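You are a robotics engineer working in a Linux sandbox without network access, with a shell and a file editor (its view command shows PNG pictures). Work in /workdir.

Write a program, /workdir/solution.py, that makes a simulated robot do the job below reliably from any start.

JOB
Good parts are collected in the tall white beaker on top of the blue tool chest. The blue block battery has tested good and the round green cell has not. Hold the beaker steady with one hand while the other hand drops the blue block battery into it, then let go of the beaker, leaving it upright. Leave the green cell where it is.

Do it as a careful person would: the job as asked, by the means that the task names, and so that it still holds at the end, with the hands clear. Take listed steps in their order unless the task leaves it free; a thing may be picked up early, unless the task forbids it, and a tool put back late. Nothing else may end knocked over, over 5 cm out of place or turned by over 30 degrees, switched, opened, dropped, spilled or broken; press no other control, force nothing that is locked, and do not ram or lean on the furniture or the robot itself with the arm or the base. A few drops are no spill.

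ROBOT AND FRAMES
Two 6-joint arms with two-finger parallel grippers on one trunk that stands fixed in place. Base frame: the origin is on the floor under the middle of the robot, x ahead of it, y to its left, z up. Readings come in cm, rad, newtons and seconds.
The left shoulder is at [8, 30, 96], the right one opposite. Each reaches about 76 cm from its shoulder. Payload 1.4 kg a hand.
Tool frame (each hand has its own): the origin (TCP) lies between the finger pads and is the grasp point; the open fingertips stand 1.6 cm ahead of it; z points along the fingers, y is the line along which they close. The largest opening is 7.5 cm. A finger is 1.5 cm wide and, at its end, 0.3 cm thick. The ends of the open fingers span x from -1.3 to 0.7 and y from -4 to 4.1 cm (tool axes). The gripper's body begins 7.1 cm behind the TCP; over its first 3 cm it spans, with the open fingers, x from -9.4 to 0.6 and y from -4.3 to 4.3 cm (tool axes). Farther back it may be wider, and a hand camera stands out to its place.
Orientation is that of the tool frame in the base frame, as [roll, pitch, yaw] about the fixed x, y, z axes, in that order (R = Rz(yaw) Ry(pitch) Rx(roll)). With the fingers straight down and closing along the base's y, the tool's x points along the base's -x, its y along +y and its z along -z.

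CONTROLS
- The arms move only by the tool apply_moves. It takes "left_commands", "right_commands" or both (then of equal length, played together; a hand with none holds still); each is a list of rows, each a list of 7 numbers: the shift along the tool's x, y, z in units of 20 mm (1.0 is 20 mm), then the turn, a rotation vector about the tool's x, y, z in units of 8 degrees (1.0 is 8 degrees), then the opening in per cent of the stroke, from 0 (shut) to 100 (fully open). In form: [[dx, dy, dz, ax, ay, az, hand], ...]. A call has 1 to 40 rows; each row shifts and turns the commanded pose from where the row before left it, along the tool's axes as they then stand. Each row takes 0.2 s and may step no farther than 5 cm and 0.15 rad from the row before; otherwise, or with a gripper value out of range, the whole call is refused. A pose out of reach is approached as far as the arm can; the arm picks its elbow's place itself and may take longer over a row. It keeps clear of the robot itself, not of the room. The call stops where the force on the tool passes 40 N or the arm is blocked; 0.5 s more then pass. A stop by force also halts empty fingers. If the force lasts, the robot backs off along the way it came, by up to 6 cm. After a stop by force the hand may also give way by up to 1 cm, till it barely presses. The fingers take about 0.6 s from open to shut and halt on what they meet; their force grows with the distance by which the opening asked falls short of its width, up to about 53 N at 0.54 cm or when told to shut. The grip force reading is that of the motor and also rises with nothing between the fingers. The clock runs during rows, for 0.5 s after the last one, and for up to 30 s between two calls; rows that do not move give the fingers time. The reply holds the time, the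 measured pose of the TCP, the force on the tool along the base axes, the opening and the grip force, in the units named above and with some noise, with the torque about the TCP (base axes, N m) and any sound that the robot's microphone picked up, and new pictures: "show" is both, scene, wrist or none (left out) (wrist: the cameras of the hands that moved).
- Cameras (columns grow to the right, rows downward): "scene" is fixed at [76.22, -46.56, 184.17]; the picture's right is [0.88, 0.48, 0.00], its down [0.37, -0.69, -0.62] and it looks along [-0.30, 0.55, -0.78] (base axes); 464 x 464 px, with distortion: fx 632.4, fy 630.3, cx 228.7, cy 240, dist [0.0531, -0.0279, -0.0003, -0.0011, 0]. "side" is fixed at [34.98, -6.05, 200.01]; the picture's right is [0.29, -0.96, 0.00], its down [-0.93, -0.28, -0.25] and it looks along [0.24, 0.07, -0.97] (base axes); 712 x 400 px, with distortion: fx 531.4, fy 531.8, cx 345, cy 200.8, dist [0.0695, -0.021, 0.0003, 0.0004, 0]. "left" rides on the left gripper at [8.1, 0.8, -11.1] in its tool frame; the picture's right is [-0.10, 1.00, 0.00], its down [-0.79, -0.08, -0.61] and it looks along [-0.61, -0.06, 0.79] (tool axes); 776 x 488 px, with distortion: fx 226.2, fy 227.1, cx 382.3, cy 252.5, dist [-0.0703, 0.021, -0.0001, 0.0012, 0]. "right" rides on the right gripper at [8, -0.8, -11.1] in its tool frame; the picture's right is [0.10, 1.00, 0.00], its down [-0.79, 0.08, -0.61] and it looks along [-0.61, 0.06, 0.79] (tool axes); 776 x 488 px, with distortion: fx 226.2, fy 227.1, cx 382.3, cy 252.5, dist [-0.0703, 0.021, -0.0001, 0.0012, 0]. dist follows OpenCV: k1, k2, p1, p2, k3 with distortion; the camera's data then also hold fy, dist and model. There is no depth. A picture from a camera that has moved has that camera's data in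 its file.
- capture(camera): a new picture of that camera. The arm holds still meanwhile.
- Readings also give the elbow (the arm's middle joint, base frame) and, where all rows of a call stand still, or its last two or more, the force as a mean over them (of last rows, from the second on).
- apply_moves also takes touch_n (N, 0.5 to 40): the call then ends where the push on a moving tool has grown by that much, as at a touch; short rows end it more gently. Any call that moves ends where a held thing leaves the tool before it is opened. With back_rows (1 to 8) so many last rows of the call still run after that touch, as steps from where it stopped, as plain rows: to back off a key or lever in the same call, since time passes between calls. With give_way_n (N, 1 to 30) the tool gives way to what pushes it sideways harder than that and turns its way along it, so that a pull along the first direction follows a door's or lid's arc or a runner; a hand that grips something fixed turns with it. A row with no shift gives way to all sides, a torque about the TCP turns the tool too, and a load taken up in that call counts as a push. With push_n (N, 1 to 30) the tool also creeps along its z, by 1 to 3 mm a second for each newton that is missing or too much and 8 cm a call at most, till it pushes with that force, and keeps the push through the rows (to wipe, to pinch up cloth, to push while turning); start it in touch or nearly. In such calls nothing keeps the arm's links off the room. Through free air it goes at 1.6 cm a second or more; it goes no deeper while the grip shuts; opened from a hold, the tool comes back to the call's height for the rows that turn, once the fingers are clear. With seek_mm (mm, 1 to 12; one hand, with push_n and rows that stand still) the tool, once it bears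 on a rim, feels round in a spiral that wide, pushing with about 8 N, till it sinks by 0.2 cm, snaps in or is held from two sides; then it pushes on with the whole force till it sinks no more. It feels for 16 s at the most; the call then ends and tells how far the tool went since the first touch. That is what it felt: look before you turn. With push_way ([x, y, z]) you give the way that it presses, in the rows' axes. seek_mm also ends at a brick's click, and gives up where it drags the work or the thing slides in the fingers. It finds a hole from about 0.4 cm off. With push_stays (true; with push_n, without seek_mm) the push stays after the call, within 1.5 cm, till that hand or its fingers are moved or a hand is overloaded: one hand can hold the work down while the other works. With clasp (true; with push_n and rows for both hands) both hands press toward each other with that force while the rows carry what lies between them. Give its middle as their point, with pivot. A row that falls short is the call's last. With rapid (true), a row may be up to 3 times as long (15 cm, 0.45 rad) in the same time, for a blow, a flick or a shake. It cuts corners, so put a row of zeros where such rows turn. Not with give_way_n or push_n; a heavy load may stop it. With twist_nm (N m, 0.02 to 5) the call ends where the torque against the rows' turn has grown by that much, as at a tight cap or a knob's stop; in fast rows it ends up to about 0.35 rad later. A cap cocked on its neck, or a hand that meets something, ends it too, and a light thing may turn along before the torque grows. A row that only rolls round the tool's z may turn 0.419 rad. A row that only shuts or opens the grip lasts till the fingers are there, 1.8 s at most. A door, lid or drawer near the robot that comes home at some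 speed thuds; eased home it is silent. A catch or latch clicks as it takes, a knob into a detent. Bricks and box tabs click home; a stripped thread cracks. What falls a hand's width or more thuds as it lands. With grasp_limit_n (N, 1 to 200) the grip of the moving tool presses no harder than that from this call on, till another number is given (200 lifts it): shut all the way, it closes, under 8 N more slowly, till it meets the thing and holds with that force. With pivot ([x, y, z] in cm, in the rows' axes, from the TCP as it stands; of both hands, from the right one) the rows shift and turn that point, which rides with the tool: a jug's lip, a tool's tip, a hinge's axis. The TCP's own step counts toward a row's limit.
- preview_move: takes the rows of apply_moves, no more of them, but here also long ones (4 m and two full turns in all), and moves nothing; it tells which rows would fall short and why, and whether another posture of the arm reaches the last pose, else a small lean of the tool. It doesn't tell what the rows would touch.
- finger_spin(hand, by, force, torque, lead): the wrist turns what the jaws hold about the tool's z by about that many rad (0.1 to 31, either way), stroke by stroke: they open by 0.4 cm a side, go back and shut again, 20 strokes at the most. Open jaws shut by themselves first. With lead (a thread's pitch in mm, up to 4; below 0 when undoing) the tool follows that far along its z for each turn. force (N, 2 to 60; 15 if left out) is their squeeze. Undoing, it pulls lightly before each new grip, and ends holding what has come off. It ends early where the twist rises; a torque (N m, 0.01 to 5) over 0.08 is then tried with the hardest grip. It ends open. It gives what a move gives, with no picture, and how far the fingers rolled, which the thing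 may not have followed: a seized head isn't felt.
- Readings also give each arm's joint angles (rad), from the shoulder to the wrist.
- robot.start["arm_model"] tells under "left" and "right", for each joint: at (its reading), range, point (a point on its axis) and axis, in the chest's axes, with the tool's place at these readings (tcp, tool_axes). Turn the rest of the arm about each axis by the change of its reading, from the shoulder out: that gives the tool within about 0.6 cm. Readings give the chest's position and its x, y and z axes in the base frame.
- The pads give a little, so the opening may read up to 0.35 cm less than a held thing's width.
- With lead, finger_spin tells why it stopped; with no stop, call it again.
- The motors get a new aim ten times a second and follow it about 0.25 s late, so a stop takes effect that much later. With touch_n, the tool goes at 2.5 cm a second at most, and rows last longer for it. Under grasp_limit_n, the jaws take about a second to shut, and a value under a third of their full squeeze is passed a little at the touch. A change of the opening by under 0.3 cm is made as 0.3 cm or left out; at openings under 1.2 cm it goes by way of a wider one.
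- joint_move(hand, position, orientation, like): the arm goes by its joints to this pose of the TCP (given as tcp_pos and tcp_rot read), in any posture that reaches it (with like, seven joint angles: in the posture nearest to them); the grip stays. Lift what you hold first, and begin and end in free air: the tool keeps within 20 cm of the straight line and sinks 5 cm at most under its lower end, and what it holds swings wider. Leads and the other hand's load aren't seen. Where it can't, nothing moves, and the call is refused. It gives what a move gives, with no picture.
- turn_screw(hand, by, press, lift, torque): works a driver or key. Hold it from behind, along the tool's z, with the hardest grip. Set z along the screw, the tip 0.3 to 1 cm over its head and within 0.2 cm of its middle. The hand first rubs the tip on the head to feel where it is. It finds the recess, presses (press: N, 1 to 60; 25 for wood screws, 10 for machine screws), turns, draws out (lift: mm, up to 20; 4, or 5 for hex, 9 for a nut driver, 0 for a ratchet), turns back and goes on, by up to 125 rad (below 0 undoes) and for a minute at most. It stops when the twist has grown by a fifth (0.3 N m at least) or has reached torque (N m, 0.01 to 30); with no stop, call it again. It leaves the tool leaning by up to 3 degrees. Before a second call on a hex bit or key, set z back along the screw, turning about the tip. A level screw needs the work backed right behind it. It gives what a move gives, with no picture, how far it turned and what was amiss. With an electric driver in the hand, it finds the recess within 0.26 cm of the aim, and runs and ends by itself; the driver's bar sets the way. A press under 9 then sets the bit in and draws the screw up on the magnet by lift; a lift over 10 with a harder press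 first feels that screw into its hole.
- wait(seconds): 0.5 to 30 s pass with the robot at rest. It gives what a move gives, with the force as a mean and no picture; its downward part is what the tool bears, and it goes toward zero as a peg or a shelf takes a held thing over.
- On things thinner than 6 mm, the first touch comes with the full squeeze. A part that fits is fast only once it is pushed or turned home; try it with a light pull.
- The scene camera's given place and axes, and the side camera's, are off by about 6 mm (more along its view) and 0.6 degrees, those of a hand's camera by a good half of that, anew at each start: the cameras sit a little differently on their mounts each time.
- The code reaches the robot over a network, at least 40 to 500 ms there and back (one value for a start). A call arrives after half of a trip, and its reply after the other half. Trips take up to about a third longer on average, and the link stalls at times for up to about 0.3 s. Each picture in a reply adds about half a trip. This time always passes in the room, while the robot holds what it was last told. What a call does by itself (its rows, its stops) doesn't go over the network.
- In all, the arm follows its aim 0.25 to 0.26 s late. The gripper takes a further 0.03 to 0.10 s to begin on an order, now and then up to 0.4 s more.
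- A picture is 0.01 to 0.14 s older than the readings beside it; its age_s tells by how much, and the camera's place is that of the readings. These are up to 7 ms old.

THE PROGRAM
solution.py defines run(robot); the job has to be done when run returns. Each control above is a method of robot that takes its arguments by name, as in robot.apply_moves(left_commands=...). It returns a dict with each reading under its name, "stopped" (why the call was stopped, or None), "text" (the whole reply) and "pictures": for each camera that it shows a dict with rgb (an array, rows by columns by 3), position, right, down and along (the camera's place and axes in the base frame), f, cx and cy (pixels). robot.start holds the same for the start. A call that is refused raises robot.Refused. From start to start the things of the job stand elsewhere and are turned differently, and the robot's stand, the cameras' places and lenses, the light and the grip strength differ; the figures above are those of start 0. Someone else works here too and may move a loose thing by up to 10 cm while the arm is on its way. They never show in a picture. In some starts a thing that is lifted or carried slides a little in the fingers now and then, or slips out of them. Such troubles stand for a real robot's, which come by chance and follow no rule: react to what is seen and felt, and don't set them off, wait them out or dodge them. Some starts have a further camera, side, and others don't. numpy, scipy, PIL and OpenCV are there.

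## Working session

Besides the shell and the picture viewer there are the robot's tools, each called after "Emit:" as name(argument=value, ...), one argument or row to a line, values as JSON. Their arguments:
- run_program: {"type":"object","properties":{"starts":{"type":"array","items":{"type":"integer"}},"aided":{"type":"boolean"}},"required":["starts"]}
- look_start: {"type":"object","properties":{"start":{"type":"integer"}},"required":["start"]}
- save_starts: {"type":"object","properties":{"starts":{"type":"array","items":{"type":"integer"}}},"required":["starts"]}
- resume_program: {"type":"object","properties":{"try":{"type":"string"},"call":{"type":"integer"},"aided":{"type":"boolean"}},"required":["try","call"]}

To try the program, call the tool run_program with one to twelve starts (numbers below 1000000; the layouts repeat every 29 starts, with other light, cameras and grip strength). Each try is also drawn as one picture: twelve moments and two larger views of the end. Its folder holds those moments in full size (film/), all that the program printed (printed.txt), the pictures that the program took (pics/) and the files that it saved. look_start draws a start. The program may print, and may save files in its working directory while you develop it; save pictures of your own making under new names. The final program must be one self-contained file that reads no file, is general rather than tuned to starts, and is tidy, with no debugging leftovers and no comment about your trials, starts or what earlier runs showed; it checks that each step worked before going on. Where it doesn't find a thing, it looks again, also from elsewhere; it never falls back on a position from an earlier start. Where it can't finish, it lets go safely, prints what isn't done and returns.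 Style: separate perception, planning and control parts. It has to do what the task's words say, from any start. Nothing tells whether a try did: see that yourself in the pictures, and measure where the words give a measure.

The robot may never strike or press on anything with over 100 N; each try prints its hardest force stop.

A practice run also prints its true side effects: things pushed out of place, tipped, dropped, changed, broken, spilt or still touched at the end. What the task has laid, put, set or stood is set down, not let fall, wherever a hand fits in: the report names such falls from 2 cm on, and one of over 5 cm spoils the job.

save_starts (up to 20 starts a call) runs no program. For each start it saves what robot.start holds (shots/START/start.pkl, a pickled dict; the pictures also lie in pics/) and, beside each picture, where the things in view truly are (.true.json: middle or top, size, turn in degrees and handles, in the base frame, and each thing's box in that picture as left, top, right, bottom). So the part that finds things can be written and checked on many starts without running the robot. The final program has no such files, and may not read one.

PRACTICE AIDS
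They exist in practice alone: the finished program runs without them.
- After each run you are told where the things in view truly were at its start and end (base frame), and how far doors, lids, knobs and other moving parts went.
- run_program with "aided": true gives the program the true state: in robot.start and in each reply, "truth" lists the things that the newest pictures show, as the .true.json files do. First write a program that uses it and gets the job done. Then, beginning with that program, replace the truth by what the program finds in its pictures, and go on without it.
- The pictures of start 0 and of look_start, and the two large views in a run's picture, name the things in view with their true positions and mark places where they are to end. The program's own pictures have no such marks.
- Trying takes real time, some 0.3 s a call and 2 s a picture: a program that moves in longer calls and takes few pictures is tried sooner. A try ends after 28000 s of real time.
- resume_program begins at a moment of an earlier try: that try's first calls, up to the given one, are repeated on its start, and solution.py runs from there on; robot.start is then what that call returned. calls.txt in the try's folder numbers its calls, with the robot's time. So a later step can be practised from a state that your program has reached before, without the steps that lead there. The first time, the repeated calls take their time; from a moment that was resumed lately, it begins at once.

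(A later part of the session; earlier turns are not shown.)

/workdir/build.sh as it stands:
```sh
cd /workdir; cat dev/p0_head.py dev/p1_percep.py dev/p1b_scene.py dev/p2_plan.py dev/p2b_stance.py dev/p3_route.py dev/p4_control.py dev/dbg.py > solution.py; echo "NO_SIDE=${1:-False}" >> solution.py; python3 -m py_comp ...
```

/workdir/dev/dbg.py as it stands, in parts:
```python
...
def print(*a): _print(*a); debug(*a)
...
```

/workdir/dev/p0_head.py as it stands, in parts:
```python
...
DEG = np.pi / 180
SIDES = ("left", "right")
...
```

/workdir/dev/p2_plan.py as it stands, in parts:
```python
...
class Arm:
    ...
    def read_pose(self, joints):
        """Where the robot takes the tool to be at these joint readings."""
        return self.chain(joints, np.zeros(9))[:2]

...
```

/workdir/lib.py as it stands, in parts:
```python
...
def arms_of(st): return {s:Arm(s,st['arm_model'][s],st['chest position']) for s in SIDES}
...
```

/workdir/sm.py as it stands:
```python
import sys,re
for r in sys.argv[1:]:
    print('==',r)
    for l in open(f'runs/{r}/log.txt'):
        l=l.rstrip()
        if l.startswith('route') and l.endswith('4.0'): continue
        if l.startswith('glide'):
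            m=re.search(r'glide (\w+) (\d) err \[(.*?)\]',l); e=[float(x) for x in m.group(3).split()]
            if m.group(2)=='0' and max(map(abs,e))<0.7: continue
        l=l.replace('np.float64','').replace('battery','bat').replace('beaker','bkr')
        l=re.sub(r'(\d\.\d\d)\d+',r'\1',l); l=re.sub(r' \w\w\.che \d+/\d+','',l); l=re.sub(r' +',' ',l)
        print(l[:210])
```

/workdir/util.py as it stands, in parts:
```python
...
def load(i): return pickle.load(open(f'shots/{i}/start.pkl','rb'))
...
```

Emit:
run_program(
  starts=[62,87,90,92,96,100,101,102,103,108,109,110],
  aided=true,
)

```text
start 62: the program ran to its end; ended at 117 s after 61 calls; force stops 0; side effects: none; picture: runs/017_start62/film.png
truly, at the start (base frame, cm): block battery middle [65.0, -13.1, 98.4], turned 29.0 degrees; water beaker middle [60.4, -4.7, 102.5], turned -82.0 degrees; rechargeable cell middle [60.0, 10.3, 96.7], turned -90.0 degrees; top tool chest drawer middle [66.1, 10.0, 87.2], slid to 0.0 (shut 0.0, open 37.5); second tool chest drawer middle [66.1, 10.0, 77.9], slid to 0.0 (shut 0.0, open 37.5); third tool chest drawer middle [66.1, 10.0, 68.5], slid to 0.0 (shut 0.0, open 37.5); fourth tool chest drawer middle [66.1, 10.0, 59.2], slid to 0.0 (shut 0.0, open 37.5)
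truly, at the end (base frame, cm): block battery middle [61.3, -4.6, 98.8], turned 41.0 degrees; water beaker middle [60.5, -4.7, 102.5], turned -80.0 degrees; rechargeable cell middle [60.0, 10.3, 96.7], turned -90.0 degrees
truly, parts that move: top tool chest drawer slides from 0 (shut) to 375 (open) mm: 0 at the start, 0 to 0 on the way, 0 at the end; second tool chest drawer slides from 0 (shut) to 375 (open) mm: 0 at the start, 0 to 0 on the way, 0 at the end; third tool chest drawer slides from 0 (shut) to 375 (open) mm: 0 at the start, 0 to 0 on the way, 0 at the end; fourth tool chest drawer slides from 0 (shut) to 375 (open) mm: 0 at the start, 0 to 0 on the way, 0 at the end
Done: the battery is in the beaker, which stands upright and free.

start 87: the program ran to its end; ended at 119 s after 62 calls; force stops 0; side effects: none; picture: runs/017_start87/film.png
truly, at the start (base frame, cm): block battery middle [65.2, -7.9, 98.4], turned -64.0 degrees; water beaker middle [61.7, 3.1, 102.5], turned 5.0 degrees; rechargeable cell middle [60.0, 14.9, 96.7], turned -90.0 degrees; top tool chest drawer middle [66.1, 5.0, 87.2], slid to 0.0 (shut 0.0, open 37.5); second tool chest drawer middle [66.1, 5.0, 77.9], slid to 0.0 (shut 0.0, open 37.5); third tool chest drawer middle [66.1, 5.0, 68.5], slid to 0.0 (shut 0.0, open 37.5)
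truly, at the end (base frame, cm): block battery middle [59.9, 3.8, 98.8], turned -113.0 degrees; water beaker middle [61.9, 3.0, 102.5], turned 5.0 degrees; rechargeable cell middle [60.0, 14.9, 96.7], turned -90.0 degrees
truly, parts that move: top tool chest drawer slides from 0 (shut) to 375 (open) mm: 0 at the start, 0 to 0 on the way, 0 at the end; second tool chest drawer slides from 0 (shut) to 375 (open) mm: 0 at the start, 0 to 0 on the way, 0 at the end; third tool chest drawer slides from 0 (shut) to 375 (open) mm: 0 at the start, 0 to 0 on the way, 0 at the end; fourth tool chest drawer slides from 0 (shut) to 375 (open) mm: 0 at the start, 0 to 0 on the way, 0 at the end
Done: the battery is in the beaker, which stands upright and free.

start 90: the program ran to its end; ended at 215 s after 102 calls; force stops 0; side effects: none; picture: runs/017_start90/film.png
truly, at the start (base frame, cm): block battery middle [57.6, -24.1, 98.4], turned 104.0 degrees; water beaker middle [58.4, -15.4, 102.5], turned -172.0 degrees; rechargeable cell middle [60.0, 5.5, 96.7], turned -90.0 degrees; top tool chest drawer middle [66.1, 5.0, 87.2], slid to 0.0 (shut 0.0, open 37.5); second tool chest drawer middle [66.1, 5.0, 77.9], slid to 0.0 (shut 0.0, open 37.5); third tool chest drawer middle [66.1, 5.0, 68.5], slid to 0.0 (shut 0.0, open 37.5)
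truly, at the end (base frame, cm): block battery middle [60.2, -20.8, 97.3], turned 35.0 degrees; water beaker middle [60.9, -22.0, 102.5], turned -173.0 degrees; rechargeable cell middle [60.0, 5.5, 96.7], turned -90.0 degrees
truly, parts that move: top tool chest drawer slides from 0 (shut) to 375 (open) mm: 0 at the start, 0 to 0 on the way, 0 at the end; second tool chest drawer slides from 0 (shut) to 375 (open) mm: 0 at the start, 0 to 0 on the way, 0 at the end; third tool chest drawer slides from 0 (shut) to 375 (open) mm: 0 at the start, 0 to 0 on the way, 0 at the end; fourth tool chest drawer slides from 0 (shut) to 375 (open) mm: 0 at the start, 0 to 0 on the way, 0 at the end
Setback: the right hand can't get at the beaker.
Done: the battery is in the beaker, which stands upright and free.

start 92: the program ran to its end; ended at 196 s after 86 calls; force stops 0; side effects: none; picture: runs/017_start92/film.png
truly, at the start (base frame, cm): block battery middle [61.9, -26.4, 98.4], turned 24.0 degrees; water beaker middle [59.5, -15.8, 102.5], turned 7.0 degrees; rechargeable cell middle [60.0, 12.6, 96.7], turned -90.0 degrees; top tool chest drawer middle [66.1, 5.0, 87.2], slid to 0.0 (shut 0.0, open 37.5); second tool chest drawer middle [66.1, 5.0, 77.9], slid to 0.0 (shut 0.0, open 37.5); third tool chest drawer middle [66.1, 5.0, 68.5], slid to 0.0 (shut 0.0, open 37.5)
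truly, at the end (base frame, cm): block battery middle [60.2, -15.8, 98.8], turned -40.0 degrees; water beaker middle [59.8, -15.7, 102.5], turned 8.0 degrees; rechargeable cell middle [60.0, 12.6, 96.7], turned -90.0 degrees
truly, parts that move: top tool chest drawer slides from 0 (shut) to 375 (open) mm: 0 at the start, 0 to 0 on the way, 0 at the end; second tool chest drawer slides from 0 (shut) to 375 (open) mm: 0 at the start, 0 to 0 on the way, 0 at the end; third tool chest drawer slides from 0 (shut) to 375 (open) mm: 0 at the start, 0 to 0 on the way, 0 at the end; fourth tool chest drawer slides from 0 (shut) to 375 (open) mm: 0 at the start, 0 to 0 on the way, 0 at the end
Done: the battery is in the beaker, which stands upright and free.

start 96: the program ran to its end; ended at 179 s after 85 calls; force stops 0; side effects: none; picture: runs/017_start96/film.png
truly, at the start (base frame, cm): block battery middle [61.4, -27.2, 98.4], turned 4.0 degrees; water beaker middle [64.4, -11.4, 102.5], turned 6.0 degrees; rechargeable cell middle [65.0, 9.5, 96.7], turned -90.0 degrees; top tool chest drawer middle [71.1, 5.0, 87.2], slid to 0.0 (shut 0.0, open 37.5); second tool chest drawer middle [71.1, 5.0, 77.9], slid to 0.0 (shut 0.0, open 37.5)
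truly, at the end (base frame, cm): block battery middle [65.3, -11.3, 98.8], turned -35.0 degrees; water beaker middle [64.4, -11.5, 102.5], turned 10.0 degrees; rechargeable cell middle [65.0, 9.5, 96.7], turned -90.0 degrees
truly, parts that move: top tool chest drawer slides from 0 (shut) to 375 (open) mm: 0 at the start, 0 to 0 on the way, 0 at the end; second tool chest drawer slides from 0 (shut) to 375 (open) mm: 0 at the start, 0 to 0 on the way, 0 at the end; third tool chest drawer slides from 0 (shut) to 375 (open) mm: 0 at the start, 0 to 0 on the way, 0 at the end; fourth tool chest drawer slides from 0 (shut) to 375 (open) mm: 0 at the start, 0 to 0 on the way, 0 at the end
Done: the battery is in the beaker, which stands upright and free.

start 100: the program ran to its end; ended at 148 s after 62 calls; force stops 0; side effects: none; picture: runs/017_start100/film.png
truly, at the start (base frame, cm): block battery middle [62.9, -10.9, 98.4], turned 150.0 degrees; water beaker middle [63.0, -2.9, 102.5], turned -90.0 degrees; rechargeable cell middle [60.0, 12.1, 96.7], turned -90.0 degrees; top tool chest drawer middle [66.1, 5.0, 87.2], slid to 0.0 (shut 0.0, open 37.5); second tool chest drawer middle [66.1, 5.0, 77.9], slid to 0.0 (shut 0.0, open 37.5); third tool chest drawer middle [66.1, 5.0, 68.5], slid to 0.0 (shut 0.0, open 37.5)
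truly, at the end (base frame, cm): block battery middle [63.5, -2.6, 98.8], turned 145.0 degrees; water beaker middle [63.7, -3.3, 102.5], turned -84.0 degrees; rechargeable cell middle [60.0, 12.1, 96.7], turned -90.0 degrees
truly, parts that move: top tool chest drawer slides from 0 (shut) to 375 (open) mm: 0 at the start, 0 to 0 on the way, 0 at the end; second tool chest drawer slides from 0 (shut) to 375 (open) mm: 0 at the start, 0 to 0 on the way, 0 at the end; third tool chest drawer slides from 0 (shut) to 375 (open) mm: 0 at the start, 0 to 0 on the way, 0 at the end; fourth tool chest drawer slides from 0 (shut) to 375 (open) mm: 0 at the start, 0 to 0 on the way, 0 at the end
Done: the battery is in the beaker, which stands upright and free.

start 101: the program ran to its end; ended at 149 s after 60 calls; force stops 0; side effects: none; picture: runs/017_start101/film.png
truly, at the start (base frame, cm): block battery middle [60.4, -7.3, 98.4], turned -22.0 degrees; water beaker middle [69.4, 5.0, 102.5], turned 13.0 degrees; rechargeable cell middle [62.3, 25.0, 96.7], turned -90.0 degrees; top tool chest drawer middle [71.1, 10.0, 87.2], slid to 0.0 (shut 0.0, open 37.5); second tool chest drawer middle [71.1, 10.0, 77.9], slid to 0.0 (shut 0.0, open 37.5); third tool chest drawer middle [71.1, 10.0, 68.5], slid to 0.0 (shut 0.0, open 37.5)
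truly, at the end (base frame, cm): block battery middle [69.3, 4.1, 97.7], turned -157.0 degrees; water beaker middle [70.7, 4.7, 102.5], turned 29.0 degrees; rechargeable cell middle [62.3, 25.0, 96.7], turned -90.0 degrees
truly, parts that move: top tool chest drawer slides from 0 (shut) to 375 (open) mm: 0 at the start, 0 to 0 on the way, 0 at the end; second tool chest drawer slides from 0 (shut) to 375 (open) mm: 0 at the start, 0 to 0 on the way, 0 at the end; third tool chest drawer slides from 0 (shut) to 375 (open) mm: 0 at the start, 0 to 0 on the way, 0 at the end
Done: the battery is in the beaker, which stands upright and free.

start 102: the program ran to its end; ended at 152 s after 72 calls; force stops 0; side effects: none; picture: runs/017_start102/film.png
truly, at the start (base frame, cm): block battery middle [47.3, 25.5, 98.4], turned -114.0 degrees; water beaker middle [52.9, 37.6, 102.5], turned 146.0 degrees; rechargeable cell middle [29.3, 48.5, 96.7], turned -45.0 degrees; top tool chest drawer middle [39.7, 46.8, 87.2], slid to 0.0 (shut 0.0, open 37.5); console top shell middle [43.4, 66.9, 97.9], turned -42.0 degrees; second tool chest drawer middle [39.7, 46.8, 77.9], slid to 0.0 (shut 0.0, open 37.5); third tool chest drawer middle [39.7, 46.8, 68.5], slid to 0.0 (shut 0.0, open 37.5)
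truly, at the end (base frame, cm): block battery middle [53.1, 37.9, 98.8], turned -122.0 degrees; water beaker middle [52.9, 37.6, 102.5], turned 145.0 degrees; rechargeable cell middle [29.3, 48.5, 96.7], turned -45.0 degrees; top tool chest drawer middle [39.7, 46.8, 87.2], slid to 0.0 (shut 0.0, open 37.5); console top shell middle [43.4, 66.9, 97.9], turned -42.0 degrees; disc drive middle [69.9, 44.5, 98.0], turned -50.0 degrees; second tool chest drawer middle [39.7, 46.8, 77.9], slid to 0.0 (shut 0.0, open 37.5)
truly, parts that move: top tool chest drawer slides from 0 (shut) to 375 (open) mm: 0 at the start, 0 to 0 on the way, 0 at the end; second tool chest drawer slides from 0 (shut) to 375 (open) mm: 0 at the start, 0 to 0 on the way, 0 at the end; third tool chest drawer slides from 0 (shut) to 375 (open) mm: 0 at the start, 0 to 0 on the way, 0 at the end
Done: the battery is in the beaker, which stands upright and free.

start 103: the program ran to its end; ended at 273 s after 107 calls; force stops 0; side effects: none; picture: runs/017_start103/film.png
truly, at the start (base frame, cm): block battery middle [63.1, 33.9, 98.4], turned 42.0 degrees; water beaker middle [47.9, 29.6, 102.5], turned 155.0 degrees; rechargeable cell middle [32.9, 44.9, 96.7], turned -45.0 degrees; top tool chest drawer middle [36.1, 50.3, 87.2], slid to 0.0 (shut 0.0, open 37.5); second tool chest drawer middle [36.1, 50.3, 77.9], slid to 0.0 (shut 0.0, open 37.5); console top shell middle [47.0, 63.3, 97.9], turned -42.0 degrees; third tool chest drawer middle [36.1, 50.3, 68.5], slid to 0.0 (shut 0.0, open 37.5); disc drive middle [66.4, 48.0, 98.0], turned -50.0 degrees
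truly, at the end (base frame, cm): block battery middle [53.0, 36.5, 98.8], turned 53.0 degrees; water beaker middle [52.7, 36.6, 102.5], turned 154.0 degrees; rechargeable cell middle [32.9, 44.9, 96.7], turned -45.0 degrees; console top shell middle [47.0, 63.3, 97.9], turned -42.0 degrees; top tool chest drawer middle [36.1, 50.3, 87.2], slid to 0.0 (shut 0.0, open 37.5); disc drive middle [66.4, 48.0, 98.0], turned -50.0 degrees; second tool chest drawer middle [36.1, 50.3, 77.9], slid to 0.0 (shut 0.0, open 37.5)
truly, parts that move: top tool chest drawer slides from 0 (shut) to 375 (open) mm: 0 at the start, 0 to 0 on the way, 0 at the end; second tool chest drawer slides from 0 (shut) to 375 (open) mm: 0 at the start, 0 to 0 on the way, 0 at the end; third tool chest drawer slides from 0 (shut) to 375 (open) mm: 0 at the start, 0 to 0 on the way, 0 at the end; fourth tool chest drawer slides from 0 (shut) to 375 (open) mm: 0 at the start, 0 to 0 on the way, 0 at the end
Setback: the left hand can't get at the beaker.
Done: the battery is in the beaker, which stands upright and free.

start 108: the program ran to its end; ended at 141 s after 60 calls; force stops 0; side effects: none; picture: runs/017_start108/film.png
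truly, at the start (base frame, cm): block battery middle [53.8, -9.0, 98.4], turned -86.0 degrees; water beaker middle [56.8, 2.4, 102.5], turned 94.0 degrees; rechargeable cell middle [55.0, 15.9, 96.7], turned -90.0 degrees; top tool chest drawer middle [61.1, 5.0, 87.2], slid to 0.0 (shut 0.0, open 37.5); second tool chest drawer middle [61.1, 5.0, 77.9], slid to 0.0 (shut 0.0, open 37.5); third tool chest drawer middle [61.1, 5.0, 68.5], slid to 0.0 (shut 0.0, open 37.5)
truly, at the end (base frame, cm): block battery middle [57.3, 3.9, 97.3], turned -62.0 degrees; water beaker middle [57.1, 2.5, 102.5], turned 92.0 degrees; rechargeable cell middle [55.0, 15.9, 96.7], turned -90.0 degrees; top tool chest drawer middle [61.1, 5.0, 87.2], slid to 0.0 (shut 0.0, open 37.5)
truly, parts that move: top tool chest drawer slides from 0 (shut) to 375 (open) mm: 0 at the start, 0 to 0 on the way, 0 at the end; second tool chest drawer slides from 0 (shut) to 375 (open) mm: 0 at the start, 0 to 0 on the way, 0 at the end; third tool chest drawer slides from 0 (shut) to 375 (open) mm: 0 at the start, 0 to 0 on the way, 0 at the end; fourth tool chest drawer slides from 0 (shut) to 375 (open) mm: 0 at the start, 0 to 0 on the way, 0 at the end
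Done: the battery is in the beaker, which stands upright and free.

start 109: the program ran to its end; ended at 133 s after 60 calls; force stops 0; side effects: none; picture: runs/017_start109/film.png
truly, at the start (base frame, cm): block battery middle [61.9, -5.6, 98.4], turned 39.0 degrees; water beaker middle [58.7, 10.5, 102.5], turned 55.0 degrees; rechargeable cell middle [55.0, 30.2, 96.7], turned -90.0 degrees; top tool chest drawer middle [61.1, 20.0, 87.2], slid to 0.0 (shut 0.0, open 37.5); second tool chest drawer middle [61.1, 20.0, 77.9], slid to 0.0 (shut 0.0, open 37.5); third tool chest drawer middle [61.1, 20.0, 68.5], slid to 0.0 (shut 0.0, open 37.5); fourth tool chest drawer middle [61.1, 20.0, 59.2], slid to 0.0 (shut 0.0, open 37.5)
truly, at the end (base frame, cm): block battery middle [59.6, 10.8, 98.8], turned 50.0 degrees; water beaker middle [58.7, 10.6, 102.5], turned 54.0 degrees; rechargeable cell middle [55.0, 30.2, 96.7], turned -90.0 degrees; top tool chest drawer middle [61.1, 20.0, 87.2], slid to 0.0 (shut 0.0, open 37.5)
truly, parts that move: top tool chest drawer slides from 0 (shut) to 375 (open) mm: 0 at the start, 0 to 0 on the way, 0 at the end; second tool chest drawer slides from 0 (shut) to 375 (open) mm: 0 at the start, 0 to 0 on the way, 0 at the end; third tool chest drawer slides from 0 (shut) to 375 (open) mm: 0 at the start, 0 to 0 on the way, 0 at the end; fourth tool chest drawer slides from 0 (shut) to 375 (open) mm: 0 at the start, 0 to 0 on the way, 0 at the end
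Done: the battery is in the beaker, which stands upright and free.

start 110: the program ran to its end; ended at 124 s after 60 calls; force stops 0; side effects: none; picture: runs/017_start110/film.png
truly, at the start (base frame, cm): block battery middle [51.1, -22.8, 98.4], turned 149.0 degrees; water beaker middle [55.1, -9.4, 102.5], turned 120.0 degrees; rechargeable cell middle [55.0, 5.7, 96.7], turned -90.0 degrees; top tool chest drawer middle [61.1, 5.0, 87.2], slid to 0.0 (shut 0.0, open 37.5); second tool chest drawer middle [61.1, 5.0, 77.9], slid to 0.0 (shut 0.0, open 37.5); third tool chest drawer middle [61.1, 5.0, 68.5], slid to 0.0 (shut 0.0, open 37.5)
truly, at the end (base frame, cm): block battery middle [55.8, -8.6, 97.7], turned 61.0 degrees; water beaker middle [55.0, -9.8, 102.5], turned 118.0 degrees; rechargeable cell middle [55.0, 5.7, 96.7], turned -90.0 degrees; top tool chest drawer middle [61.1, 5.0, 87.2], slid to 0.0 (shut 0.0, open 37.5)
truly, parts that move: top tool chest drawer slides from 0 (shut) to 375 (open) mm: 0 at the start, 0 to 0 on the way, 0 at the end; second tool chest drawer slides from 0 (shut) to 375 (open) mm: 0 at the start, 0 to 0 on the way, 0 at the end; third tool chest drawer slides from 0 (shut) to 375 (open) mm: 0 at the start, 0 to 0 on the way, 0 at the end
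Done: the battery is in the beaker, which stands upright and free.
```

```bash
cd /workdir; python3 sm.py 017_start90 017_start103 | sed -E 's/ (sc|si|le|ri)\.b.. [0-9]+\/[0-9]+//g; s/seen bat?b?e?a?che//' | cut -c1-170; cat > slide.py <<'EOF'
from lib import *
for run in sorted(glob.glob(sys.argv[1])):
    L=pickle.load(open(run+'/log.pkl','rb')); A=arms_of(L[0][1]); o=[]; bt=[]
    for e in L:
        if e[0]=='view' and e[1] in SIDES and e[4]:
            q,w=e[3][e[1]]; tb=[t for t in e[4] if t['name']=='block battery']
            bt+=[t['tilt'] for t in e[4] if t['name']=='water beaker']
            if tb and 1.2<w<3 and tb[0]['centre'][2]>100:
                p,R=A[e[1]].read_pose(q); o.append('%s t%d/%d'%(((np.array(tb[0]['centre'])-p)@R).round(1),tb[0]['tilt'],np.arccos(-R[2,2])/DEG))
    print(run[5:],'bkr tilt',max(bt),*o)
EOF
python3 slide.py 'runs/01[67]*'
```

```text
== 017_start90
t=16 look all : bea [ 58.1 -15.79] bat [ 57.33 -24.42] 112 4.45 TRUE bat [57.6, -24.1, 98.4]
('right', (9.42), 'relay', array([56.64, -4.51, 1.25]), 'shift', array([0., 0., 0.]))
t=33 look right bat : bea [ 58.05 -15.81] bat [ 57.27 -24.51] 112 4.45 TRUE bat [57.6, -24.1, 98.4] y104 t0 bkr [58.4,
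t=39 look right bat : bea [ 58.02 -15.83] bat [ 57.24 -24.57] 110 4.45 TRUE bat [57.6, -24.1, 98.4] y104 t0 bkr [58.4,
bat width 2.64 tilt 65.0 cost 2.32
route right 3 2.5
t=66 look right chest seen beache: bea [ 57.98 -15.93] TRUE bat [56.0, -3.9, 101.4] y70 t1 bkr [58.4, -15.4, 102.5] y-172 t0
t=83 look all : bea [ 58.02 -15.96] bat [56.32 -4.52] 66 4.45 TRUE bat [56.6, -4.0, 98.4] y6
('right', (2.06), 'relay', None, 'shift', array([0., 0., 0.]))
t=94 look right bkr : bea [ 57.98 -15.96] bat [56.33 -4.52] 67 4.45 TRUE bat [56.6, -4.0, 98.4] y69 t0 bkr [58.4, -15.
t=101 look right bkr : bea [ 60.41 -22.65] bat [56.29 -4.5 ] 68 4.45 TRUE bat [56.6, -4.0, 98.4] y69 t0 bkr [60.9, -22
Setback: the right hand can't get at the bkr.
t=113 look all : bea [ 60.39 -22.69] bat [56.27 -4.5 ] 66 4.45 TRUE bat [56.6, -4.0, 98.4] y
('right', (5.89), 'relay', None, 'shift', array([0., 0., 0.]))
t=124 look right bkr : bea [ 60.37 -22.66] bat [56.31 -4.54] 67 4.45 TRUE bat [56.6, -4.0, 98.4] y69 t0 bkr [60.9, -22.1
t=131 look right bkr : bea [ 60.39 -22.67] bat [56.21 -4.48] 69 4.45 TRUE bat [56.6, -4.0, 98.4] y69 t0 bkr [60.9, -22
t=137 look right bkr : bea [ 60.39 -22.66] bat [56.23 -4.5 ] 68 4.45 TRUE bat [56.6, -4.0, 98.4] y69 t0 bkr [60.9, -22
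pinch width 0.72 35.8 expected 0.75 tilt 59.99
t=147 look right bkr : bea [ 60.23 -22.66] bat [56.23 -4.51] 69 4.45 TRUE bat [56.6, -4.0, 98.4] y69 t0 bkr [60.7, -22
held plan ((3.76), array([0., 0., 0.]))
t=156 look left bat : bea [ 60.2 -22.57] bat [56.17 -4.36] 69 4.45 TRUE bat [56.6, -4.0, 98.4] y69 t0 bkr [60.8, -22.1, 
t=161 look left bat : bea [ 60.2 -22.55] bat [56.21 -4.38] 66 4.45 TRUE bat [56.6, -4.0, 98.4] y69 t0 bkr [60.8, -22.1
bat width 2.58 tilt 59.99 cost 0.27
t=178 look left bkr seen beache: bea [ 60.21 -22.5 ] TRUE bat [56.7, -14.8, 118.5] y32 t38 bkr [60.8, -22.1, 102.5] y-172 t0
t=183 look left bkr seen beache: bea [ 60.23 -22.47] TRUE bat [59.7, -19.9, 114.8] y31 t38 bkr [60.8, -22.1, 102.5] y-172 t0
glide left 1 err [ 0.17 -0.02 -0.93] trim [ 0.04 -0.03 0.01] [7.8, -5.5, -0.2]
glide left 2 err [-0.01 -0.04 -0.53] trim [-0.07 -0.02 0.56] [2.1, -2.0, -1.6]
t=191 look left bkr seen beache: bea [ 60.22 -22.43] TRUE bat [60.0, -20.9, 109.9] y31 t37 bkr [60.8, -22.0, 102.5] y-172 t0
room in mouth 1.25 cost 2.89 tilt 99.0
t=214 look all seen beache: bea [ 60.28 -22.46] TRUE bat [60.2, -20.8, 97.3] y35 t90 bkr [60.9, -22.0, 102.5] y-173 t0
Done: the bat is in the bkr, which stands upright and free.
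== 017_start103
t=16 look all : bea [47.85 29.84] bat [63.03 34.31] 47 4.45 TRUE bat [63.1, 33.9, 98.4] y42 t
('left', (13.29), 'relay', array([38.1 , 35.58, 1.2 ]), 'shift', array([0., 0., 0.]))
t=36 look left bat : bea [47.52 29.77] bat [62.6 34.37] 50 4.45 TRUE bat [63.1, 33.9, 98.4] y42 t0 bkr [47.9, 29.6, 10
t=44 look left bat : bea [47.52 29.81] bat [62.66 34.35] 53 4.45 TRUE bat [63.1, 33.9, 98.4] y42 t0 bkr [47.9, 29.6, 1
bat width 3.05 tilt 40.00 cost 4.81
t=69 look left chest seen beache: bea [47.54 29.81] TRUE bat [37.7, 35.2, 101.9] y58 t1 bkr [47.9, 29.6, 102.5] y155 t0
t=87 look all : bea [47.52 29.82] bat [38.48 35.62] 65 4.45 TRUE bat [38.9, 35.4, 98.4] y58 
('left', (3.35), 'relay', None, 'shift', array([0., 0., 0.]))
t=101 look left bkr : bea [52.36 36.59] bat [38.45 35.63] 66 4.45 TRUE bat [38.9, 35.4, 98.4] y58 t0 bkr [52.7, 36.4, 10
Setback: the left hand can't get at the bkr.
t=117 look all : bea [52.33 36.64] bat [38.47 35.65] 67 4.45 TRUE bat [38.9, 35.4, 98.4] y58 t
('left', (19.50), 'relay', None, 'shift', array([-4.57, -6.57, 0. ]))
t=131 look left bkr : bea [52.34 36.64] bat [38.49 35.61] 67 4.45 TRUE bat [38.9, 35.4, 98.4] y58 t0 bkr [52.7, 36.4, 10
t=138 look left bkr : bea [52.33 36.62] bat [38.48 35.62] 67 4.45 TRUE bat [38.9, 35.4, 98.4] y58 t0 bkr [52.7, 36.4, 10
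t=146 look left bkr : bea [52.34 36.61] bat [38.49 35.63] 67 4.45 TRUE bat [38.9, 35.4, 98.4] y58 t0 bkr [52.7, 36.4, 10
pinch width 0.5 19.0 expected 0.50 tilt 45.0
t=158 look left bkr : bea [52.41 36.82] bat [38.49 35.63] 68 4.45 TRUE bat [38.9, 35.4, 98.4] y58 t0 bkr [52.7, 36.7, 10
held plan ((18.06), array([-3.42, -4.93, 0. ]))
t=175 look left bkr : bea [48.97 32. ] bat [38.46 35.67] 68 4.45 TRUE bat [38.9, 35.4, 98.4] y58 t0 bkr [49.3, 31.9, 102
t=186 look right bat : bea [48.82 31.66] bat [38.38 35.44] 69 4.45 TRUE bat [38.9, 35.4, 98.4] y58 t0 bkr [49.3, 31.8,
t=193 look right bat : bea [48.83 31.66] bat [38.36 35.48] 67 4.45 TRUE bat [38.9, 35.4, 98.4] y58 t0 bkr [49.3, 31.8, 
bat width 1.68 tilt 80.0 cost 1.25
glide right 0 err [ 0.13 -0. -0.85] trim [ 0.1 -0.03 -0.21] [3.4, 7.2, -0.8]
route right 3 1.5
t=215 look right bkr seen beache: bea [48.78 31.8 ] TRUE bat [46.4, 27.8, 120.7] y56 t19 bkr [49.2, 31.8, 102.6] y155 t2
t=223 look right bkr seen beache: bea [48.77 31.78] TRUE bat [48.3, 30.1, 114.7] y55 t18 bkr [49.2, 31.7, 102.6] y155 t2
t=230 look right bkr seen beache: bea [48.77 31.76] TRUE bat [49.0, 30.8, 110.8] y55 t18 bkr [49.2, 31.7, 102.6] y155 t2
room in mouth 1.76 cost 1.50 tilt 99.0
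t=237 heard: thud
glide right 0 err [-0.04 -0.12 0.7 ] trim [-0.05 0.05 0.34] [-3.2, -4.6, -2.8]
t=256 look left bkr seen beache: bea [52.34 36.39] TRUE bat [53.0, 36.5, 98.9] y53 t2 bkr [52.7, 36.5, 102.6] y154 t2
t=270 look all seen beache: bea [52.28 36.52] TRUE bat [53.0, 36.5, 98.8] y53 t0 bkr [52.7, 36.6, 102.5] y154 t0
Done: the bat is in the bkr, which stands upright and free.
016_start59 bkr tilt 2 [1.9 0.  1.5] t19/71 [1.9 0.1 1.4] t19/70 [2.  0.  1.5] t20/71
016_start60 bkr tilt 1 [0.3 0.3 0.3] t11/71 [0.4 0.3 0.4] t10/70 [0.5 0.4 0.3] t10/71
016_start62 bkr tilt 1
016_start64 bkr tilt 2 [0.9 0.  0.6] t16/71 [ 0.9 -0.   0.5] t16/71 [ 1.  -0.   0.7] t16/71
016_start65 bkr tilt 1 [0.5 0.3 0.9] t25/70 [0.5 0.7 0.9] t26/70 [0.5 0.8 0.8] t26/71
016_start66 bkr tilt 2 [ 1.6 -0.3  0.5] t16/72 [ 1.9 -0.4  0.5] t16/73 [ 1.7 -0.3  0.5] t16/73
016_start69 bkr tilt 2 [0.1 0.7 0.4] t6/69 [0.  0.4 0.3] t6/69 [0.1 0.5 0.3] t6/69
016_start70 bkr tilt 1 [ 2.8 -0.4  0.7] t18/63 [ 3.1 -0.6  0.6] t17/63 [ 3.2 -0.6  0.7] t18/64
016_start75 bkr tilt 2 [ 1.2 -0.2  1.3] t26/72 [ 1.3 -0.4  1.1] t26/72 [ 1.3 -0.4  1.1] t26/72
016_start76 bkr tilt 1 [ 1.3 -0.2  1.7] t2/64 [ 1.3 -0.2  1.8] t1/63 [ 1.3 -0.2  1.8] t1/63
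016_start77 bkr tilt 1 [ 1.2 -0.1  2.1] t5/72 [ 1.3 -0.2  2.1] t6/73 [ 1.3 -0.3  2. ] t5/73
016_start78 bkr tilt 1 [ 2.6 -0.2  1.7] t19/63 [ 2.6 -0.4  1.8] t19/63 [ 2.6 -0.4  1.8] t19/63
017_start100 bkr tilt 3 [-0.1 -0.1  1.7] t18/71 [-0.1 -0.1  1.8] t18/71 [ 0.1 -0.1  1.8] t17/71
017_start101 bkr tilt 3 [0.4 0.2 0.4] t39/98 [ 0.5 -0.1  0.3] t38/97 [ 0.5 -0.1  0.2] t39/98
017_start102 bkr tilt 1 [0.7 0.8 0.4] t28/98 [0.7 0.6 0.3] t28/97 [1.1 0.9 0.2] t27/98
017_start103 bkr tilt 2 [ 2.7 -0.5  0.9] t19/101 [ 2.8 -0.9  0.8] t18/100 [ 2.6 -0.6  0.8] t18/100
017_start108 bkr tilt 2 [1.1 0.  0.7] t11/72 [ 1.3 -0.3  0.6] t11/72 [ 1.2 -0.2  0.6] t12/72
017_start109 bkr tilt 1 [1.3 0.2 1.1] t25/80 [1.5 0.2 1.1] t24/80 [1.7 0.1 1.1] t24/81
017_start110 bkr tilt 1 [-0.6  0.7  0.3] t6/60 [-0.7  0.6  0.2] t7/61 [-0.5  0.6  0.3] t7/61
017_start62 bkr tilt 1 [-0.3  0.3  1.7] t13/70 [-0.3  0.3  1.7] t13/70 [-0.4  0.3  1.7] t14/71
017_start87 bkr tilt 1 [0.1 0.3 1.6] t21/71 [0.2 0.4 1.6] t19/70 [0.3 0.3 1.6] t19/71
017_start90 bkr tilt 0 [ 1.4 -0.6  2. ] t1/66 [1.7 0.2 0.7] t38/99 [1.7 0.2 0.6] t38/99 [1.9 0.1 0.6] t37/99
017_start92 bkr tilt 1 [ 1.3 -0.2  0.9] t1/61 [3.8 0.7 1.1] t20/83 [3.8 0.5 0.9] t20/83 [3.9 0.6 1. ] t19/83
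017_start96 bkr tilt 1 [0.6 0.1 0.4] t1/60 [ 0.7 -0.5  0.3] t18/87 [ 0.6 -0.3  0.3] t18/87 [ 0.7 -0.6  0.2] t18/87
```

```bash
cd /workdir && for r in runs/01[67]_*; do [ -f $r/pics/000_side.png ] || echo "no side $r"; done; for s in shots/*; do ls $s/pics | grep -q side || echo "no side $s"; done; sh build.sh True
```

```text
(no output)
```

Emit:
run_program(
  starts=[16,9,19,38,33,111,112,113,114,115,117,120],
  aided=true,
)

```text
start 16: the program ran to its end; ended at 240 s after 97 calls; force stops 0; side effects: none; picture: runs/018_start16/film.png
truly, at the start (base frame, cm): block battery middle [63.1, 33.9, 98.4], turned 42.0 degrees; water beaker middle [47.9, 29.6, 102.5], turned 155.0 degrees; rechargeable cell middle [32.9, 44.9, 96.7], turned -45.0 degrees; top tool chest drawer middle [36.1, 50.3, 87.2], slid to 0.0 (shut 0.0, open 37.5); second tool chest drawer middle [36.1, 50.3, 77.9], slid to 0.0 (shut 0.0, open 37.5); console top shell middle [47.0, 63.3, 97.9], turned -42.0 degrees; third tool chest drawer middle [36.1, 50.3, 68.5], slid to 0.0 (shut 0.0, open 37.5); disc drive middle [66.4, 48.0, 98.0], turned -50.0 degrees
truly, at the end (base frame, cm): block battery middle [49.1, 29.4, 98.8], turned 142.0 degrees; water beaker middle [47.9, 29.6, 102.5], turned 156.0 degrees; rechargeable cell middle [32.9, 44.9, 96.7], turned -45.0 degrees; top tool chest drawer middle [36.1, 50.3, 87.2], slid to 0.0 (shut 0.0, open 37.5); console top shell middle [47.0, 63.3, 97.9], turned -42.0 degrees; disc drive middle [66.4, 48.0, 98.0], turned -50.0 degrees; second tool chest drawer middle [36.1, 50.3, 77.9], slid to 0.0 (shut 0.0, open 37.5)
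truly, parts that move: top tool chest drawer slides from 0 (shut) to 375 (open) mm: 0 at the start, 0 to 0 on the way, 0 at the end; second tool chest drawer slides from 0 (shut) to 375 (open) mm: 0 at the start, 0 to 0 on the way, 0 at the end; third tool chest drawer slides from 0 (shut) to 375 (open) mm: 0 at the start, 0 to 0 on the way, 0 at the end; fourth tool chest drawer slides from 0 (shut) to 375 (open) mm: 0 at the start, 0 to 0 on the way, 0 at the end
Done: the battery is in the beaker, which stands upright and free.

start 9: the program ran to its end; ended at 238 s after 92 calls; force stops 0; side effects: none; picture: runs/018_start9/film.png
truly, at the start (base frame, cm): block battery middle [61.4, -27.2, 98.4], turned 4.0 degrees; water beaker middle [64.4, -11.4, 102.5], turned 6.0 degrees; rechargeable cell middle [65.0, 9.5, 96.7], turned -90.0 degrees; top tool chest drawer middle [71.1, 5.0, 87.2], slid to 0.0 (shut 0.0, open 37.5); second tool chest drawer middle [71.1, 5.0, 77.9], slid to 0.0 (shut 0.0, open 37.5); third tool chest drawer middle [71.1, 5.0, 68.5], slid to 0.0 (shut 0.0, open 37.5)
truly, at the end (base frame, cm): block battery middle [66.8, -10.7, 98.8], turned -21.0 degrees; water beaker middle [65.0, -10.8, 102.5], turned -1.0 degrees; rechargeable cell middle [65.0, 9.5, 96.7], turned -90.0 degrees
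truly, parts that move: top tool chest drawer slides from 0 (shut) to 375 (open) mm: 0 at the start, 0 to 0 on the way, 0 at the end; second tool chest drawer slides from 0 (shut) to 375 (open) mm: 0 at the start, 0 to 0 on the way, 0 at the end; third tool chest drawer slides from 0 (shut) to 375 (open) mm: 0 at the start, 0 to 0 on the way, 0 at the end; fourth tool chest drawer slides from 0 (shut) to 375 (open) mm: 0 at the start, 0 to 0 on the way, 0 at the end
Setback: the right hand can't get at the beaker.
Setback: the right hand can't get at the beaker.
Done: the battery is in the beaker, which stands upright and free.

start 19: the program ran to its end; ended at 108 s after 48 calls; force stops 0; side effects: none; picture: runs/018_start19/film.png
truly, at the start (base frame, cm): block battery middle [56.1, -3.4, 98.4], turned 76.0 degrees; water beaker middle [56.6, 7.3, 102.5], turned -112.0 degrees; rechargeable cell middle [55.0, 21.7, 96.7], turned -90.0 degrees; top tool chest drawer middle [61.1, 20.0, 87.2], slid to 0.0 (shut 0.0, open 37.5); second tool chest drawer middle [61.1, 20.0, 77.9], slid to 0.0 (shut 0.0, open 37.5); third tool chest drawer middle [61.1, 20.0, 68.5], slid to 0.0 (shut 0.0, open 37.5); fourth tool chest drawer middle [61.1, 20.0, 59.2], slid to 0.0 (shut 0.0, open 37.5)
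truly, at the end (base frame, cm): block battery middle [55.3, 8.5, 98.9], turned 42.0 degrees; water beaker middle [56.8, 7.2, 102.5], turned -112.0 degrees; rechargeable cell middle [55.0, 21.7, 96.7], turned -90.0 degrees; top tool chest drawer middle [61.1, 20.0, 87.2], slid to 0.0 (shut 0.0, open 37.5)
truly, parts that move: top tool chest drawer slides from 0 (shut) to 375 (open) mm: 0 at the start, 0 to 0 on the way, 0 at the end; second tool chest drawer slides from 0 (shut) to 375 (open) mm: 0 at the start, 0 to 0 on the way, 0 at the end; third tool chest drawer slides from 0 (shut) to 375 (open) mm: 0 at the start, 0 to 0 on the way, 0 at the end; fourth tool chest drawer slides from 0 (shut) to 375 (open) mm: 0 at the start, 0 to 0 on the way, 0 at the end
Done: the battery is in the beaker, which stands upright and free.

start 38: the program ran to its end; ended at 181 s after 69 calls; force stops 0; side effects: none; picture: runs/018_start38/film.png
truly, at the start (base frame, cm): block battery middle [61.4, -27.2, 98.4], turned 4.0 degrees; water beaker middle [64.4, -11.4, 102.5], turned 6.0 degrees; rechargeable cell middle [65.0, 9.5, 96.7], turned -90.0 degrees; top tool chest drawer middle [71.1, 5.0, 87.2], slid to 0.0 (shut 0.0, open 37.5); second tool chest drawer middle [71.1, 5.0, 77.9], slid to 0.0 (shut 0.0, open 37.5); third tool chest drawer middle [71.1, 5.0, 68.5], slid to 0.0 (shut 0.0, open 37.5)
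truly, at the end (base frame, cm): block battery middle [66.5, -11.6, 98.8], turned -34.0 degrees; water beaker middle [64.5, -11.2, 102.5], turned 9.0 degrees; rechargeable cell middle [65.0, 9.5, 96.7], turned -90.0 degrees
truly, parts that move: top tool chest drawer slides from 0 (shut) to 375 (open) mm: 0 at the start, 0 to 0 on the way, 0 at the end; second tool chest drawer slides from 0 (shut) to 375 (open) mm: 0 at the start, 0 to 0 on the way, 0 at the end; third tool chest drawer slides from 0 (shut) to 375 (open) mm: 0 at the start, 0 to 0 on the way, 0 at the end; fourth tool chest drawer slides from 0 (shut) to 375 (open) mm: 0 at the start, 0 to 0 on the way, 0 at the end
Done: the battery is in the beaker, which stands upright and free.

start 33: the program ran to its end; ended at 116 s after 51 calls; force stops 0; side effects: none; picture: runs/018_start33/film.png
truly, at the start (base frame, cm): block battery middle [65.0, -13.1, 98.4], turned 29.0 degrees; water beaker middle [60.4, -4.7, 102.5], turned -82.0 degrees; rechargeable cell middle [60.0, 10.3, 96.7], turned -90.0 degrees; top tool chest drawer middle [66.1, 10.0, 87.2], slid to 0.0 (shut 0.0, open 37.5); second tool chest drawer middle [66.1, 10.0, 77.9], slid to 0.0 (shut 0.0, open 37.5); third tool chest drawer middle [66.1, 10.0, 68.5], slid to 0.0 (shut 0.0, open 37.5); fourth tool chest drawer middle [66.1, 10.0, 59.2], slid to 0.0 (shut 0.0, open 37.5)
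truly, at the end (base frame, cm): block battery middle [61.7, -3.2, 98.8], turned -3.0 degrees; water beaker middle [60.5, -4.9, 102.5], turned -83.0 degrees; rechargeable cell middle [60.0, 10.3, 96.7], turned -90.0 degrees
truly, parts that move: top tool chest drawer slides from 0 (shut) to 375 (open) mm: 0 at the start, 0 to 0 on the way, 0 at the end; second tool chest drawer slides from 0 (shut) to 375 (open) mm: 0 at the start, 0 to 0 on the way, 0 at the end; third tool chest drawer slides from 0 (shut) to 375 (open) mm: 0 at the start, 0 to 0 on the way, 0 at the end; fourth tool chest drawer slides from 0 (shut) to 375 (open) mm: 0 at the start, 0 to 0 on the way, 0 at the end
Done: the battery is in the beaker, which stands upright and free.

start 111: the program ran to its end; ended at 116 s after 48 calls; force stops 0; side effects: none; picture: runs/018_start111/film.png
truly, at the start (base frame, cm): block battery middle [57.0, -15.6, 98.4], turned 68.0 degrees; water beaker middle [50.0, 6.0, 102.5], turned -76.0 degrees; rechargeable cell middle [50.0, 23.0, 96.7], turned -90.0 degrees; top tool chest drawer middle [56.1, 15.0, 87.2], slid to 0.0 (shut 0.0, open 37.5); second tool chest drawer middle [56.1, 15.0, 77.9], slid to 0.0 (shut 0.0, open 37.5); third tool chest drawer middle [56.1, 15.0, 68.5], slid to 0.0 (shut 0.0, open 37.5); fourth tool chest drawer middle [56.1, 15.0, 59.2], slid to 0.0 (shut 0.0, open 37.5); console top shell middle [73.0, 26.0, 97.9], turned -87.0 degrees; disc drive middle [75.9, -8.0, 98.0], turned -95.0 degrees
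truly, at the end (base frame, cm): block battery middle [51.3, 7.5, 98.8], turned 54.0 degrees; water beaker middle [50.1, 6.0, 102.5], turned -76.0 degrees; rechargeable cell middle [50.0, 23.0, 96.7], turned -90.0 degrees; top tool chest drawer middle [56.1, 15.0, 87.2], slid to 0.0 (shut 0.0, open 37.5); console top shell middle [73.0, 26.0, 97.9], turned -87.0 degrees
truly, parts that move: top tool chest drawer slides from 0 (shut) to 375 (open) mm: 0 at the start, 0 to 0 on the way, 0 at the end; second tool chest drawer slides from 0 (shut) to 375 (open) mm: 0 at the start, 0 to 0 on the way, 0 at the end; third tool chest drawer slides from 0 (shut) to 375 (open) mm: 0 at the start, 0 to 0 on the way, 0 at the end; fourth tool chest drawer slides from 0 (shut) to 375 (open) mm: 0 at the start, 0 to 0 on the way, 0 at the end
Done: the battery is in the beaker, which stands upright and free.

start 112: the program ran to its end; ended at 112 s after 48 calls; force stops 0; side effects: none; picture: runs/018_start112/film.png
truly, at the start (base frame, cm): block battery middle [58.7, -13.8, 98.4], turned -90.0 degrees; water beaker middle [60.2, -3.8, 102.5], turned 168.0 degrees; rechargeable cell middle [60.0, 14.3, 96.7], turned -90.0 degrees; top tool chest drawer middle [66.1, 5.0, 87.2], slid to 0.0 (shut 0.0, open 37.5); second tool chest drawer middle [66.1, 5.0, 77.9], slid to 0.0 (shut 0.0, open 37.5); third tool chest drawer middle [66.1, 5.0, 68.5], slid to 0.0 (shut 0.0, open 37.5)
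truly, at the end (base frame, cm): block battery middle [60.3, -5.7, 98.8], turned -14.0 degrees; water beaker middle [60.7, -4.2, 102.5], turned 177.0 degrees; rechargeable cell middle [60.0, 14.3, 96.7], turned -90.0 degrees
truly, parts that move: top tool chest drawer slides from 0 (shut) to 375 (open) mm: 0 at the start, 0 to 0 on the way, 0 at the end; second tool chest drawer slides from 0 (shut) to 375 (open) mm: 0 at the start, 0 to 0 on the way, 0 at the end; third tool chest drawer slides from 0 (shut) to 375 (open) mm: 0 at the start, 0 to 0 on the way, 0 at the end; fourth tool chest drawer slides from 0 (shut) to 375 (open) mm: 0 at the start, 0 to 0 on the way, 0 at the end
Done: the battery is in the beaker, which stands upright and free.

start 113: the program ran to its end; ended at 185 s after 70 calls; force stops 0; side effects: none; picture: runs/018_start113/film.png
truly, at the start (base frame, cm): block battery middle [62.1, -25.1, 98.4], turned -176.0 degrees; water beaker middle [71.0, -7.4, 102.5], turned 73.0 degrees; rechargeable cell middle [65.0, 12.6, 96.7], turned -90.0 degrees; top tool chest drawer middle [71.1, 5.0, 87.2], slid to 0.0 (shut 0.0, open 37.5); second tool chest drawer middle [71.1, 5.0, 77.9], slid to 0.0 (shut 0.0, open 37.5); third tool chest drawer middle [71.1, 5.0, 68.5], slid to 0.0 (shut 0.0, open 37.5)
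truly, at the end (base frame, cm): block battery middle [71.3, -5.6, 97.7], turned -38.0 degrees; water beaker middle [72.4, -6.4, 102.5], turned 57.0 degrees; rechargeable cell middle [65.0, 12.6, 96.7], turned -90.0 degrees
truly, parts that move: top tool chest drawer slides from 0 (shut) to 375 (open) mm: 0 at the start, 0 to 0 on the way, 0 at the end; second tool chest drawer slides from 0 (shut) to 375 (open) mm: 0 at the start, 0 to 0 on the way, 0 at the end; third tool chest drawer slides from 0 (shut) to 375 (open) mm: 0 at the start, 0 to 0 on the way, 0 at the end; fourth tool chest drawer slides from 0 (shut) to 375 (open) mm: 0 at the start, 0 to 0 on the way, 0 at the end
Done: the battery is in the beaker, which stands upright and free.

start 114: the program ran to its end; ended at 189 s after 74 calls; force stops 0; side effects: none; picture: runs/018_start114/film.png
truly, at the start (base frame, cm): block battery middle [55.5, 19.0, 98.4], turned -46.0 degrees; water beaker middle [50.5, 36.6, 102.5], turned 133.0 degrees; rechargeable cell middle [33.3, 44.5, 96.7], turned -45.0 degrees; top tool chest drawer middle [39.7, 46.8, 87.2], slid to 0.0 (shut 0.0, open 37.5); console top shell middle [47.4, 62.9, 97.9], turned -42.0 degrees; second tool chest drawer middle [39.7, 46.8, 77.9], slid to 0.0 (shut 0.0, open 37.5); third tool chest drawer middle [39.7, 46.8, 68.5], slid to 0.0 (shut 0.0, open 37.5)
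truly, at the end (base frame, cm): block battery middle [49.9, 35.3, 98.9], turned -19.0 degrees; water beaker middle [50.7, 37.2, 102.5], turned 132.0 degrees; rechargeable cell middle [33.3, 44.5, 96.7], turned -45.0 degrees; console top shell middle [47.4, 62.9, 97.9], turned -42.0 degrees; top tool chest drawer middle [39.7, 46.8, 87.2], slid to 0.0 (shut 0.0, open 37.5); disc drive middle [69.9, 44.5, 98.0], turned -50.0 degrees; second tool chest drawer middle [39.7, 46.8, 77.9], slid to 0.0 (shut 0.0, open 37.5)
truly, parts that move: top tool chest drawer slides from 0 (shut) to 375 (open) mm: 0 at the start, 0 to 0 on the way, 0 at the end; second tool chest drawer slides from 0 (shut) to 375 (open) mm: 0 at the start, 0 to 0 on the way, 0 at the end; third tool chest drawer slides from 0 (shut) to 375 (open) mm: 0 at the start, 0 to 0 on the way, 0 at the end
Setback: the right hand can't get at the battery.
Done: the battery is in the beaker, which stands upright and free.

start 115: the program ran to its end; ended at 135 s after 49 calls; force stops 0; side effects: none; picture: runs/018_start115/film.png
truly, at the start (base frame, cm): block battery middle [62.0, -16.2, 98.4], turned -170.0 degrees; water beaker middle [69.5, -1.6, 102.5], turned -21.0 degrees; rechargeable cell middle [61.5, 25.0, 96.7], turned -90.0 degrees; top tool chest drawer middle [71.1, 10.0, 87.2], slid to 0.0 (shut 0.0, open 37.5); second tool chest drawer middle [71.1, 10.0, 77.9], slid to 0.0 (shut 0.0, open 37.5); third tool chest drawer middle [71.1, 10.0, 68.5], slid to 0.0 (shut 0.0, open 37.5)
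truly, at the end (base frame, cm): block battery middle [71.9, -1.6, 98.8], turned -143.0 degrees; water beaker middle [70.2, -1.7, 102.5], turned -17.0 degrees; rechargeable cell middle [61.5, 25.0, 96.7], turned -90.0 degrees
truly, parts that move: top tool chest drawer slides from 0 (shut) to 375 (open) mm: 0 at the start, 0 to 0 on the way, 0 at the end; second tool chest drawer slides from 0 (shut) to 375 (open) mm: 0 at the start, 0 to 0 on the way, 0 at the end; third tool chest drawer slides from 0 (shut) to 375 (open) mm: 0 at the start, 0 to 0 on the way, 0 at the end
Done: the battery is in the beaker, which stands upright and free.

start 117: the program ran to its end; ended at 112 s after 48 calls; force stops 0; side effects: none; picture: runs/018_start117/film.png
truly, at the start (base frame, cm): block battery middle [58.2, -14.2, 98.4], turned 57.0 degrees; water beaker middle [61.3, -2.1, 102.5], turned -54.0 degrees; rechargeable cell middle [60.0, 10.5, 96.7], turned -90.0 degrees; top tool chest drawer middle [66.1, 10.0, 87.2], slid to 0.0 (shut 0.0, open 37.5); second tool chest drawer middle [66.1, 10.0, 77.9], slid to 0.0 (shut 0.0, open 37.5); third tool chest drawer middle [66.1, 10.0, 68.5], slid to 0.0 (shut 0.0, open 37.5); fourth tool chest drawer middle [66.1, 10.0, 59.2], slid to 0.0 (shut 0.0, open 37.5)
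truly, at the end (base frame, cm): block battery middle [63.0, -1.3, 98.8], turned 50.0 degrees; water beaker middle [61.8, -1.7, 102.5], turned -50.0 degrees; rechargeable cell middle [60.0, 10.5, 96.7], turned -90.0 degrees
truly, parts that move: top tool chest drawer slides from 0 (shut) to 375 (open) mm: 0 at the start, 0 to 0 on the way, 0 at the end; second tool chest drawer slides from 0 (shut) to 375 (open) mm: 0 at the start, 0 to 0 on the way, 0 at the end; third tool chest drawer slides from 0 (shut) to 375 (open) mm: 0 at the start, 0 to 0 on the way, 0 at the end; fourth tool chest drawer slides from 0 (shut) to 375 (open) mm: 0 at the start, 0 to 0 on the way, 0 at the end
Done: the battery is in the beaker, which stands upright and free.

start 120: the program ran to its end; ended at 107 s after 48 calls; force stops 0; side effects: none; picture: runs/018_start120/film.png
truly, at the start (base frame, cm): block battery middle [65.0, -13.1, 98.4], turned 29.0 degrees; water beaker middle [60.4, -4.7, 102.5], turned -82.0 degrees; rechargeable cell middle [60.0, 10.3, 96.7], turned -90.0 degrees; top tool chest drawer middle [66.1, 10.0, 87.2], slid to 0.0 (shut 0.0, open 37.5); second tool chest drawer middle [66.1, 10.0, 77.9], slid to 0.0 (shut 0.0, open 37.5); third tool chest drawer middle [66.1, 10.0, 68.5], slid to 0.0 (shut 0.0, open 37.5); fourth tool chest drawer middle [66.1, 10.0, 59.2], slid to 0.0 (shut 0.0, open 37.5)
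truly, at the end (base frame, cm): block battery middle [62.2, -3.5, 98.8], turned 38.0 degrees; water beaker middle [60.5, -4.7, 102.5], turned -83.0 degrees; rechargeable cell middle [60.0, 10.3, 96.7], turned -90.0 degrees
truly, parts that move: top tool chest drawer slides from 0 (shut) to 375 (open) mm: 0 at the start, 0 to 0 on the way, 0 at the end; second tool chest drawer slides from 0 (shut) to 375 (open) mm: 0 at the start, 0 to 0 on the way, 0 at the end; third tool chest drawer slides from 0 (shut) to 375 (open) mm: 0 at the start, 0 to 0 on the way, 0 at the end; fourth tool chest drawer slides from 0 (shut) to 375 (open) mm: 0 at the start, 0 to 0 on the way, 0 at the end
Done: the battery is in the beaker, which stands upright and free.
```

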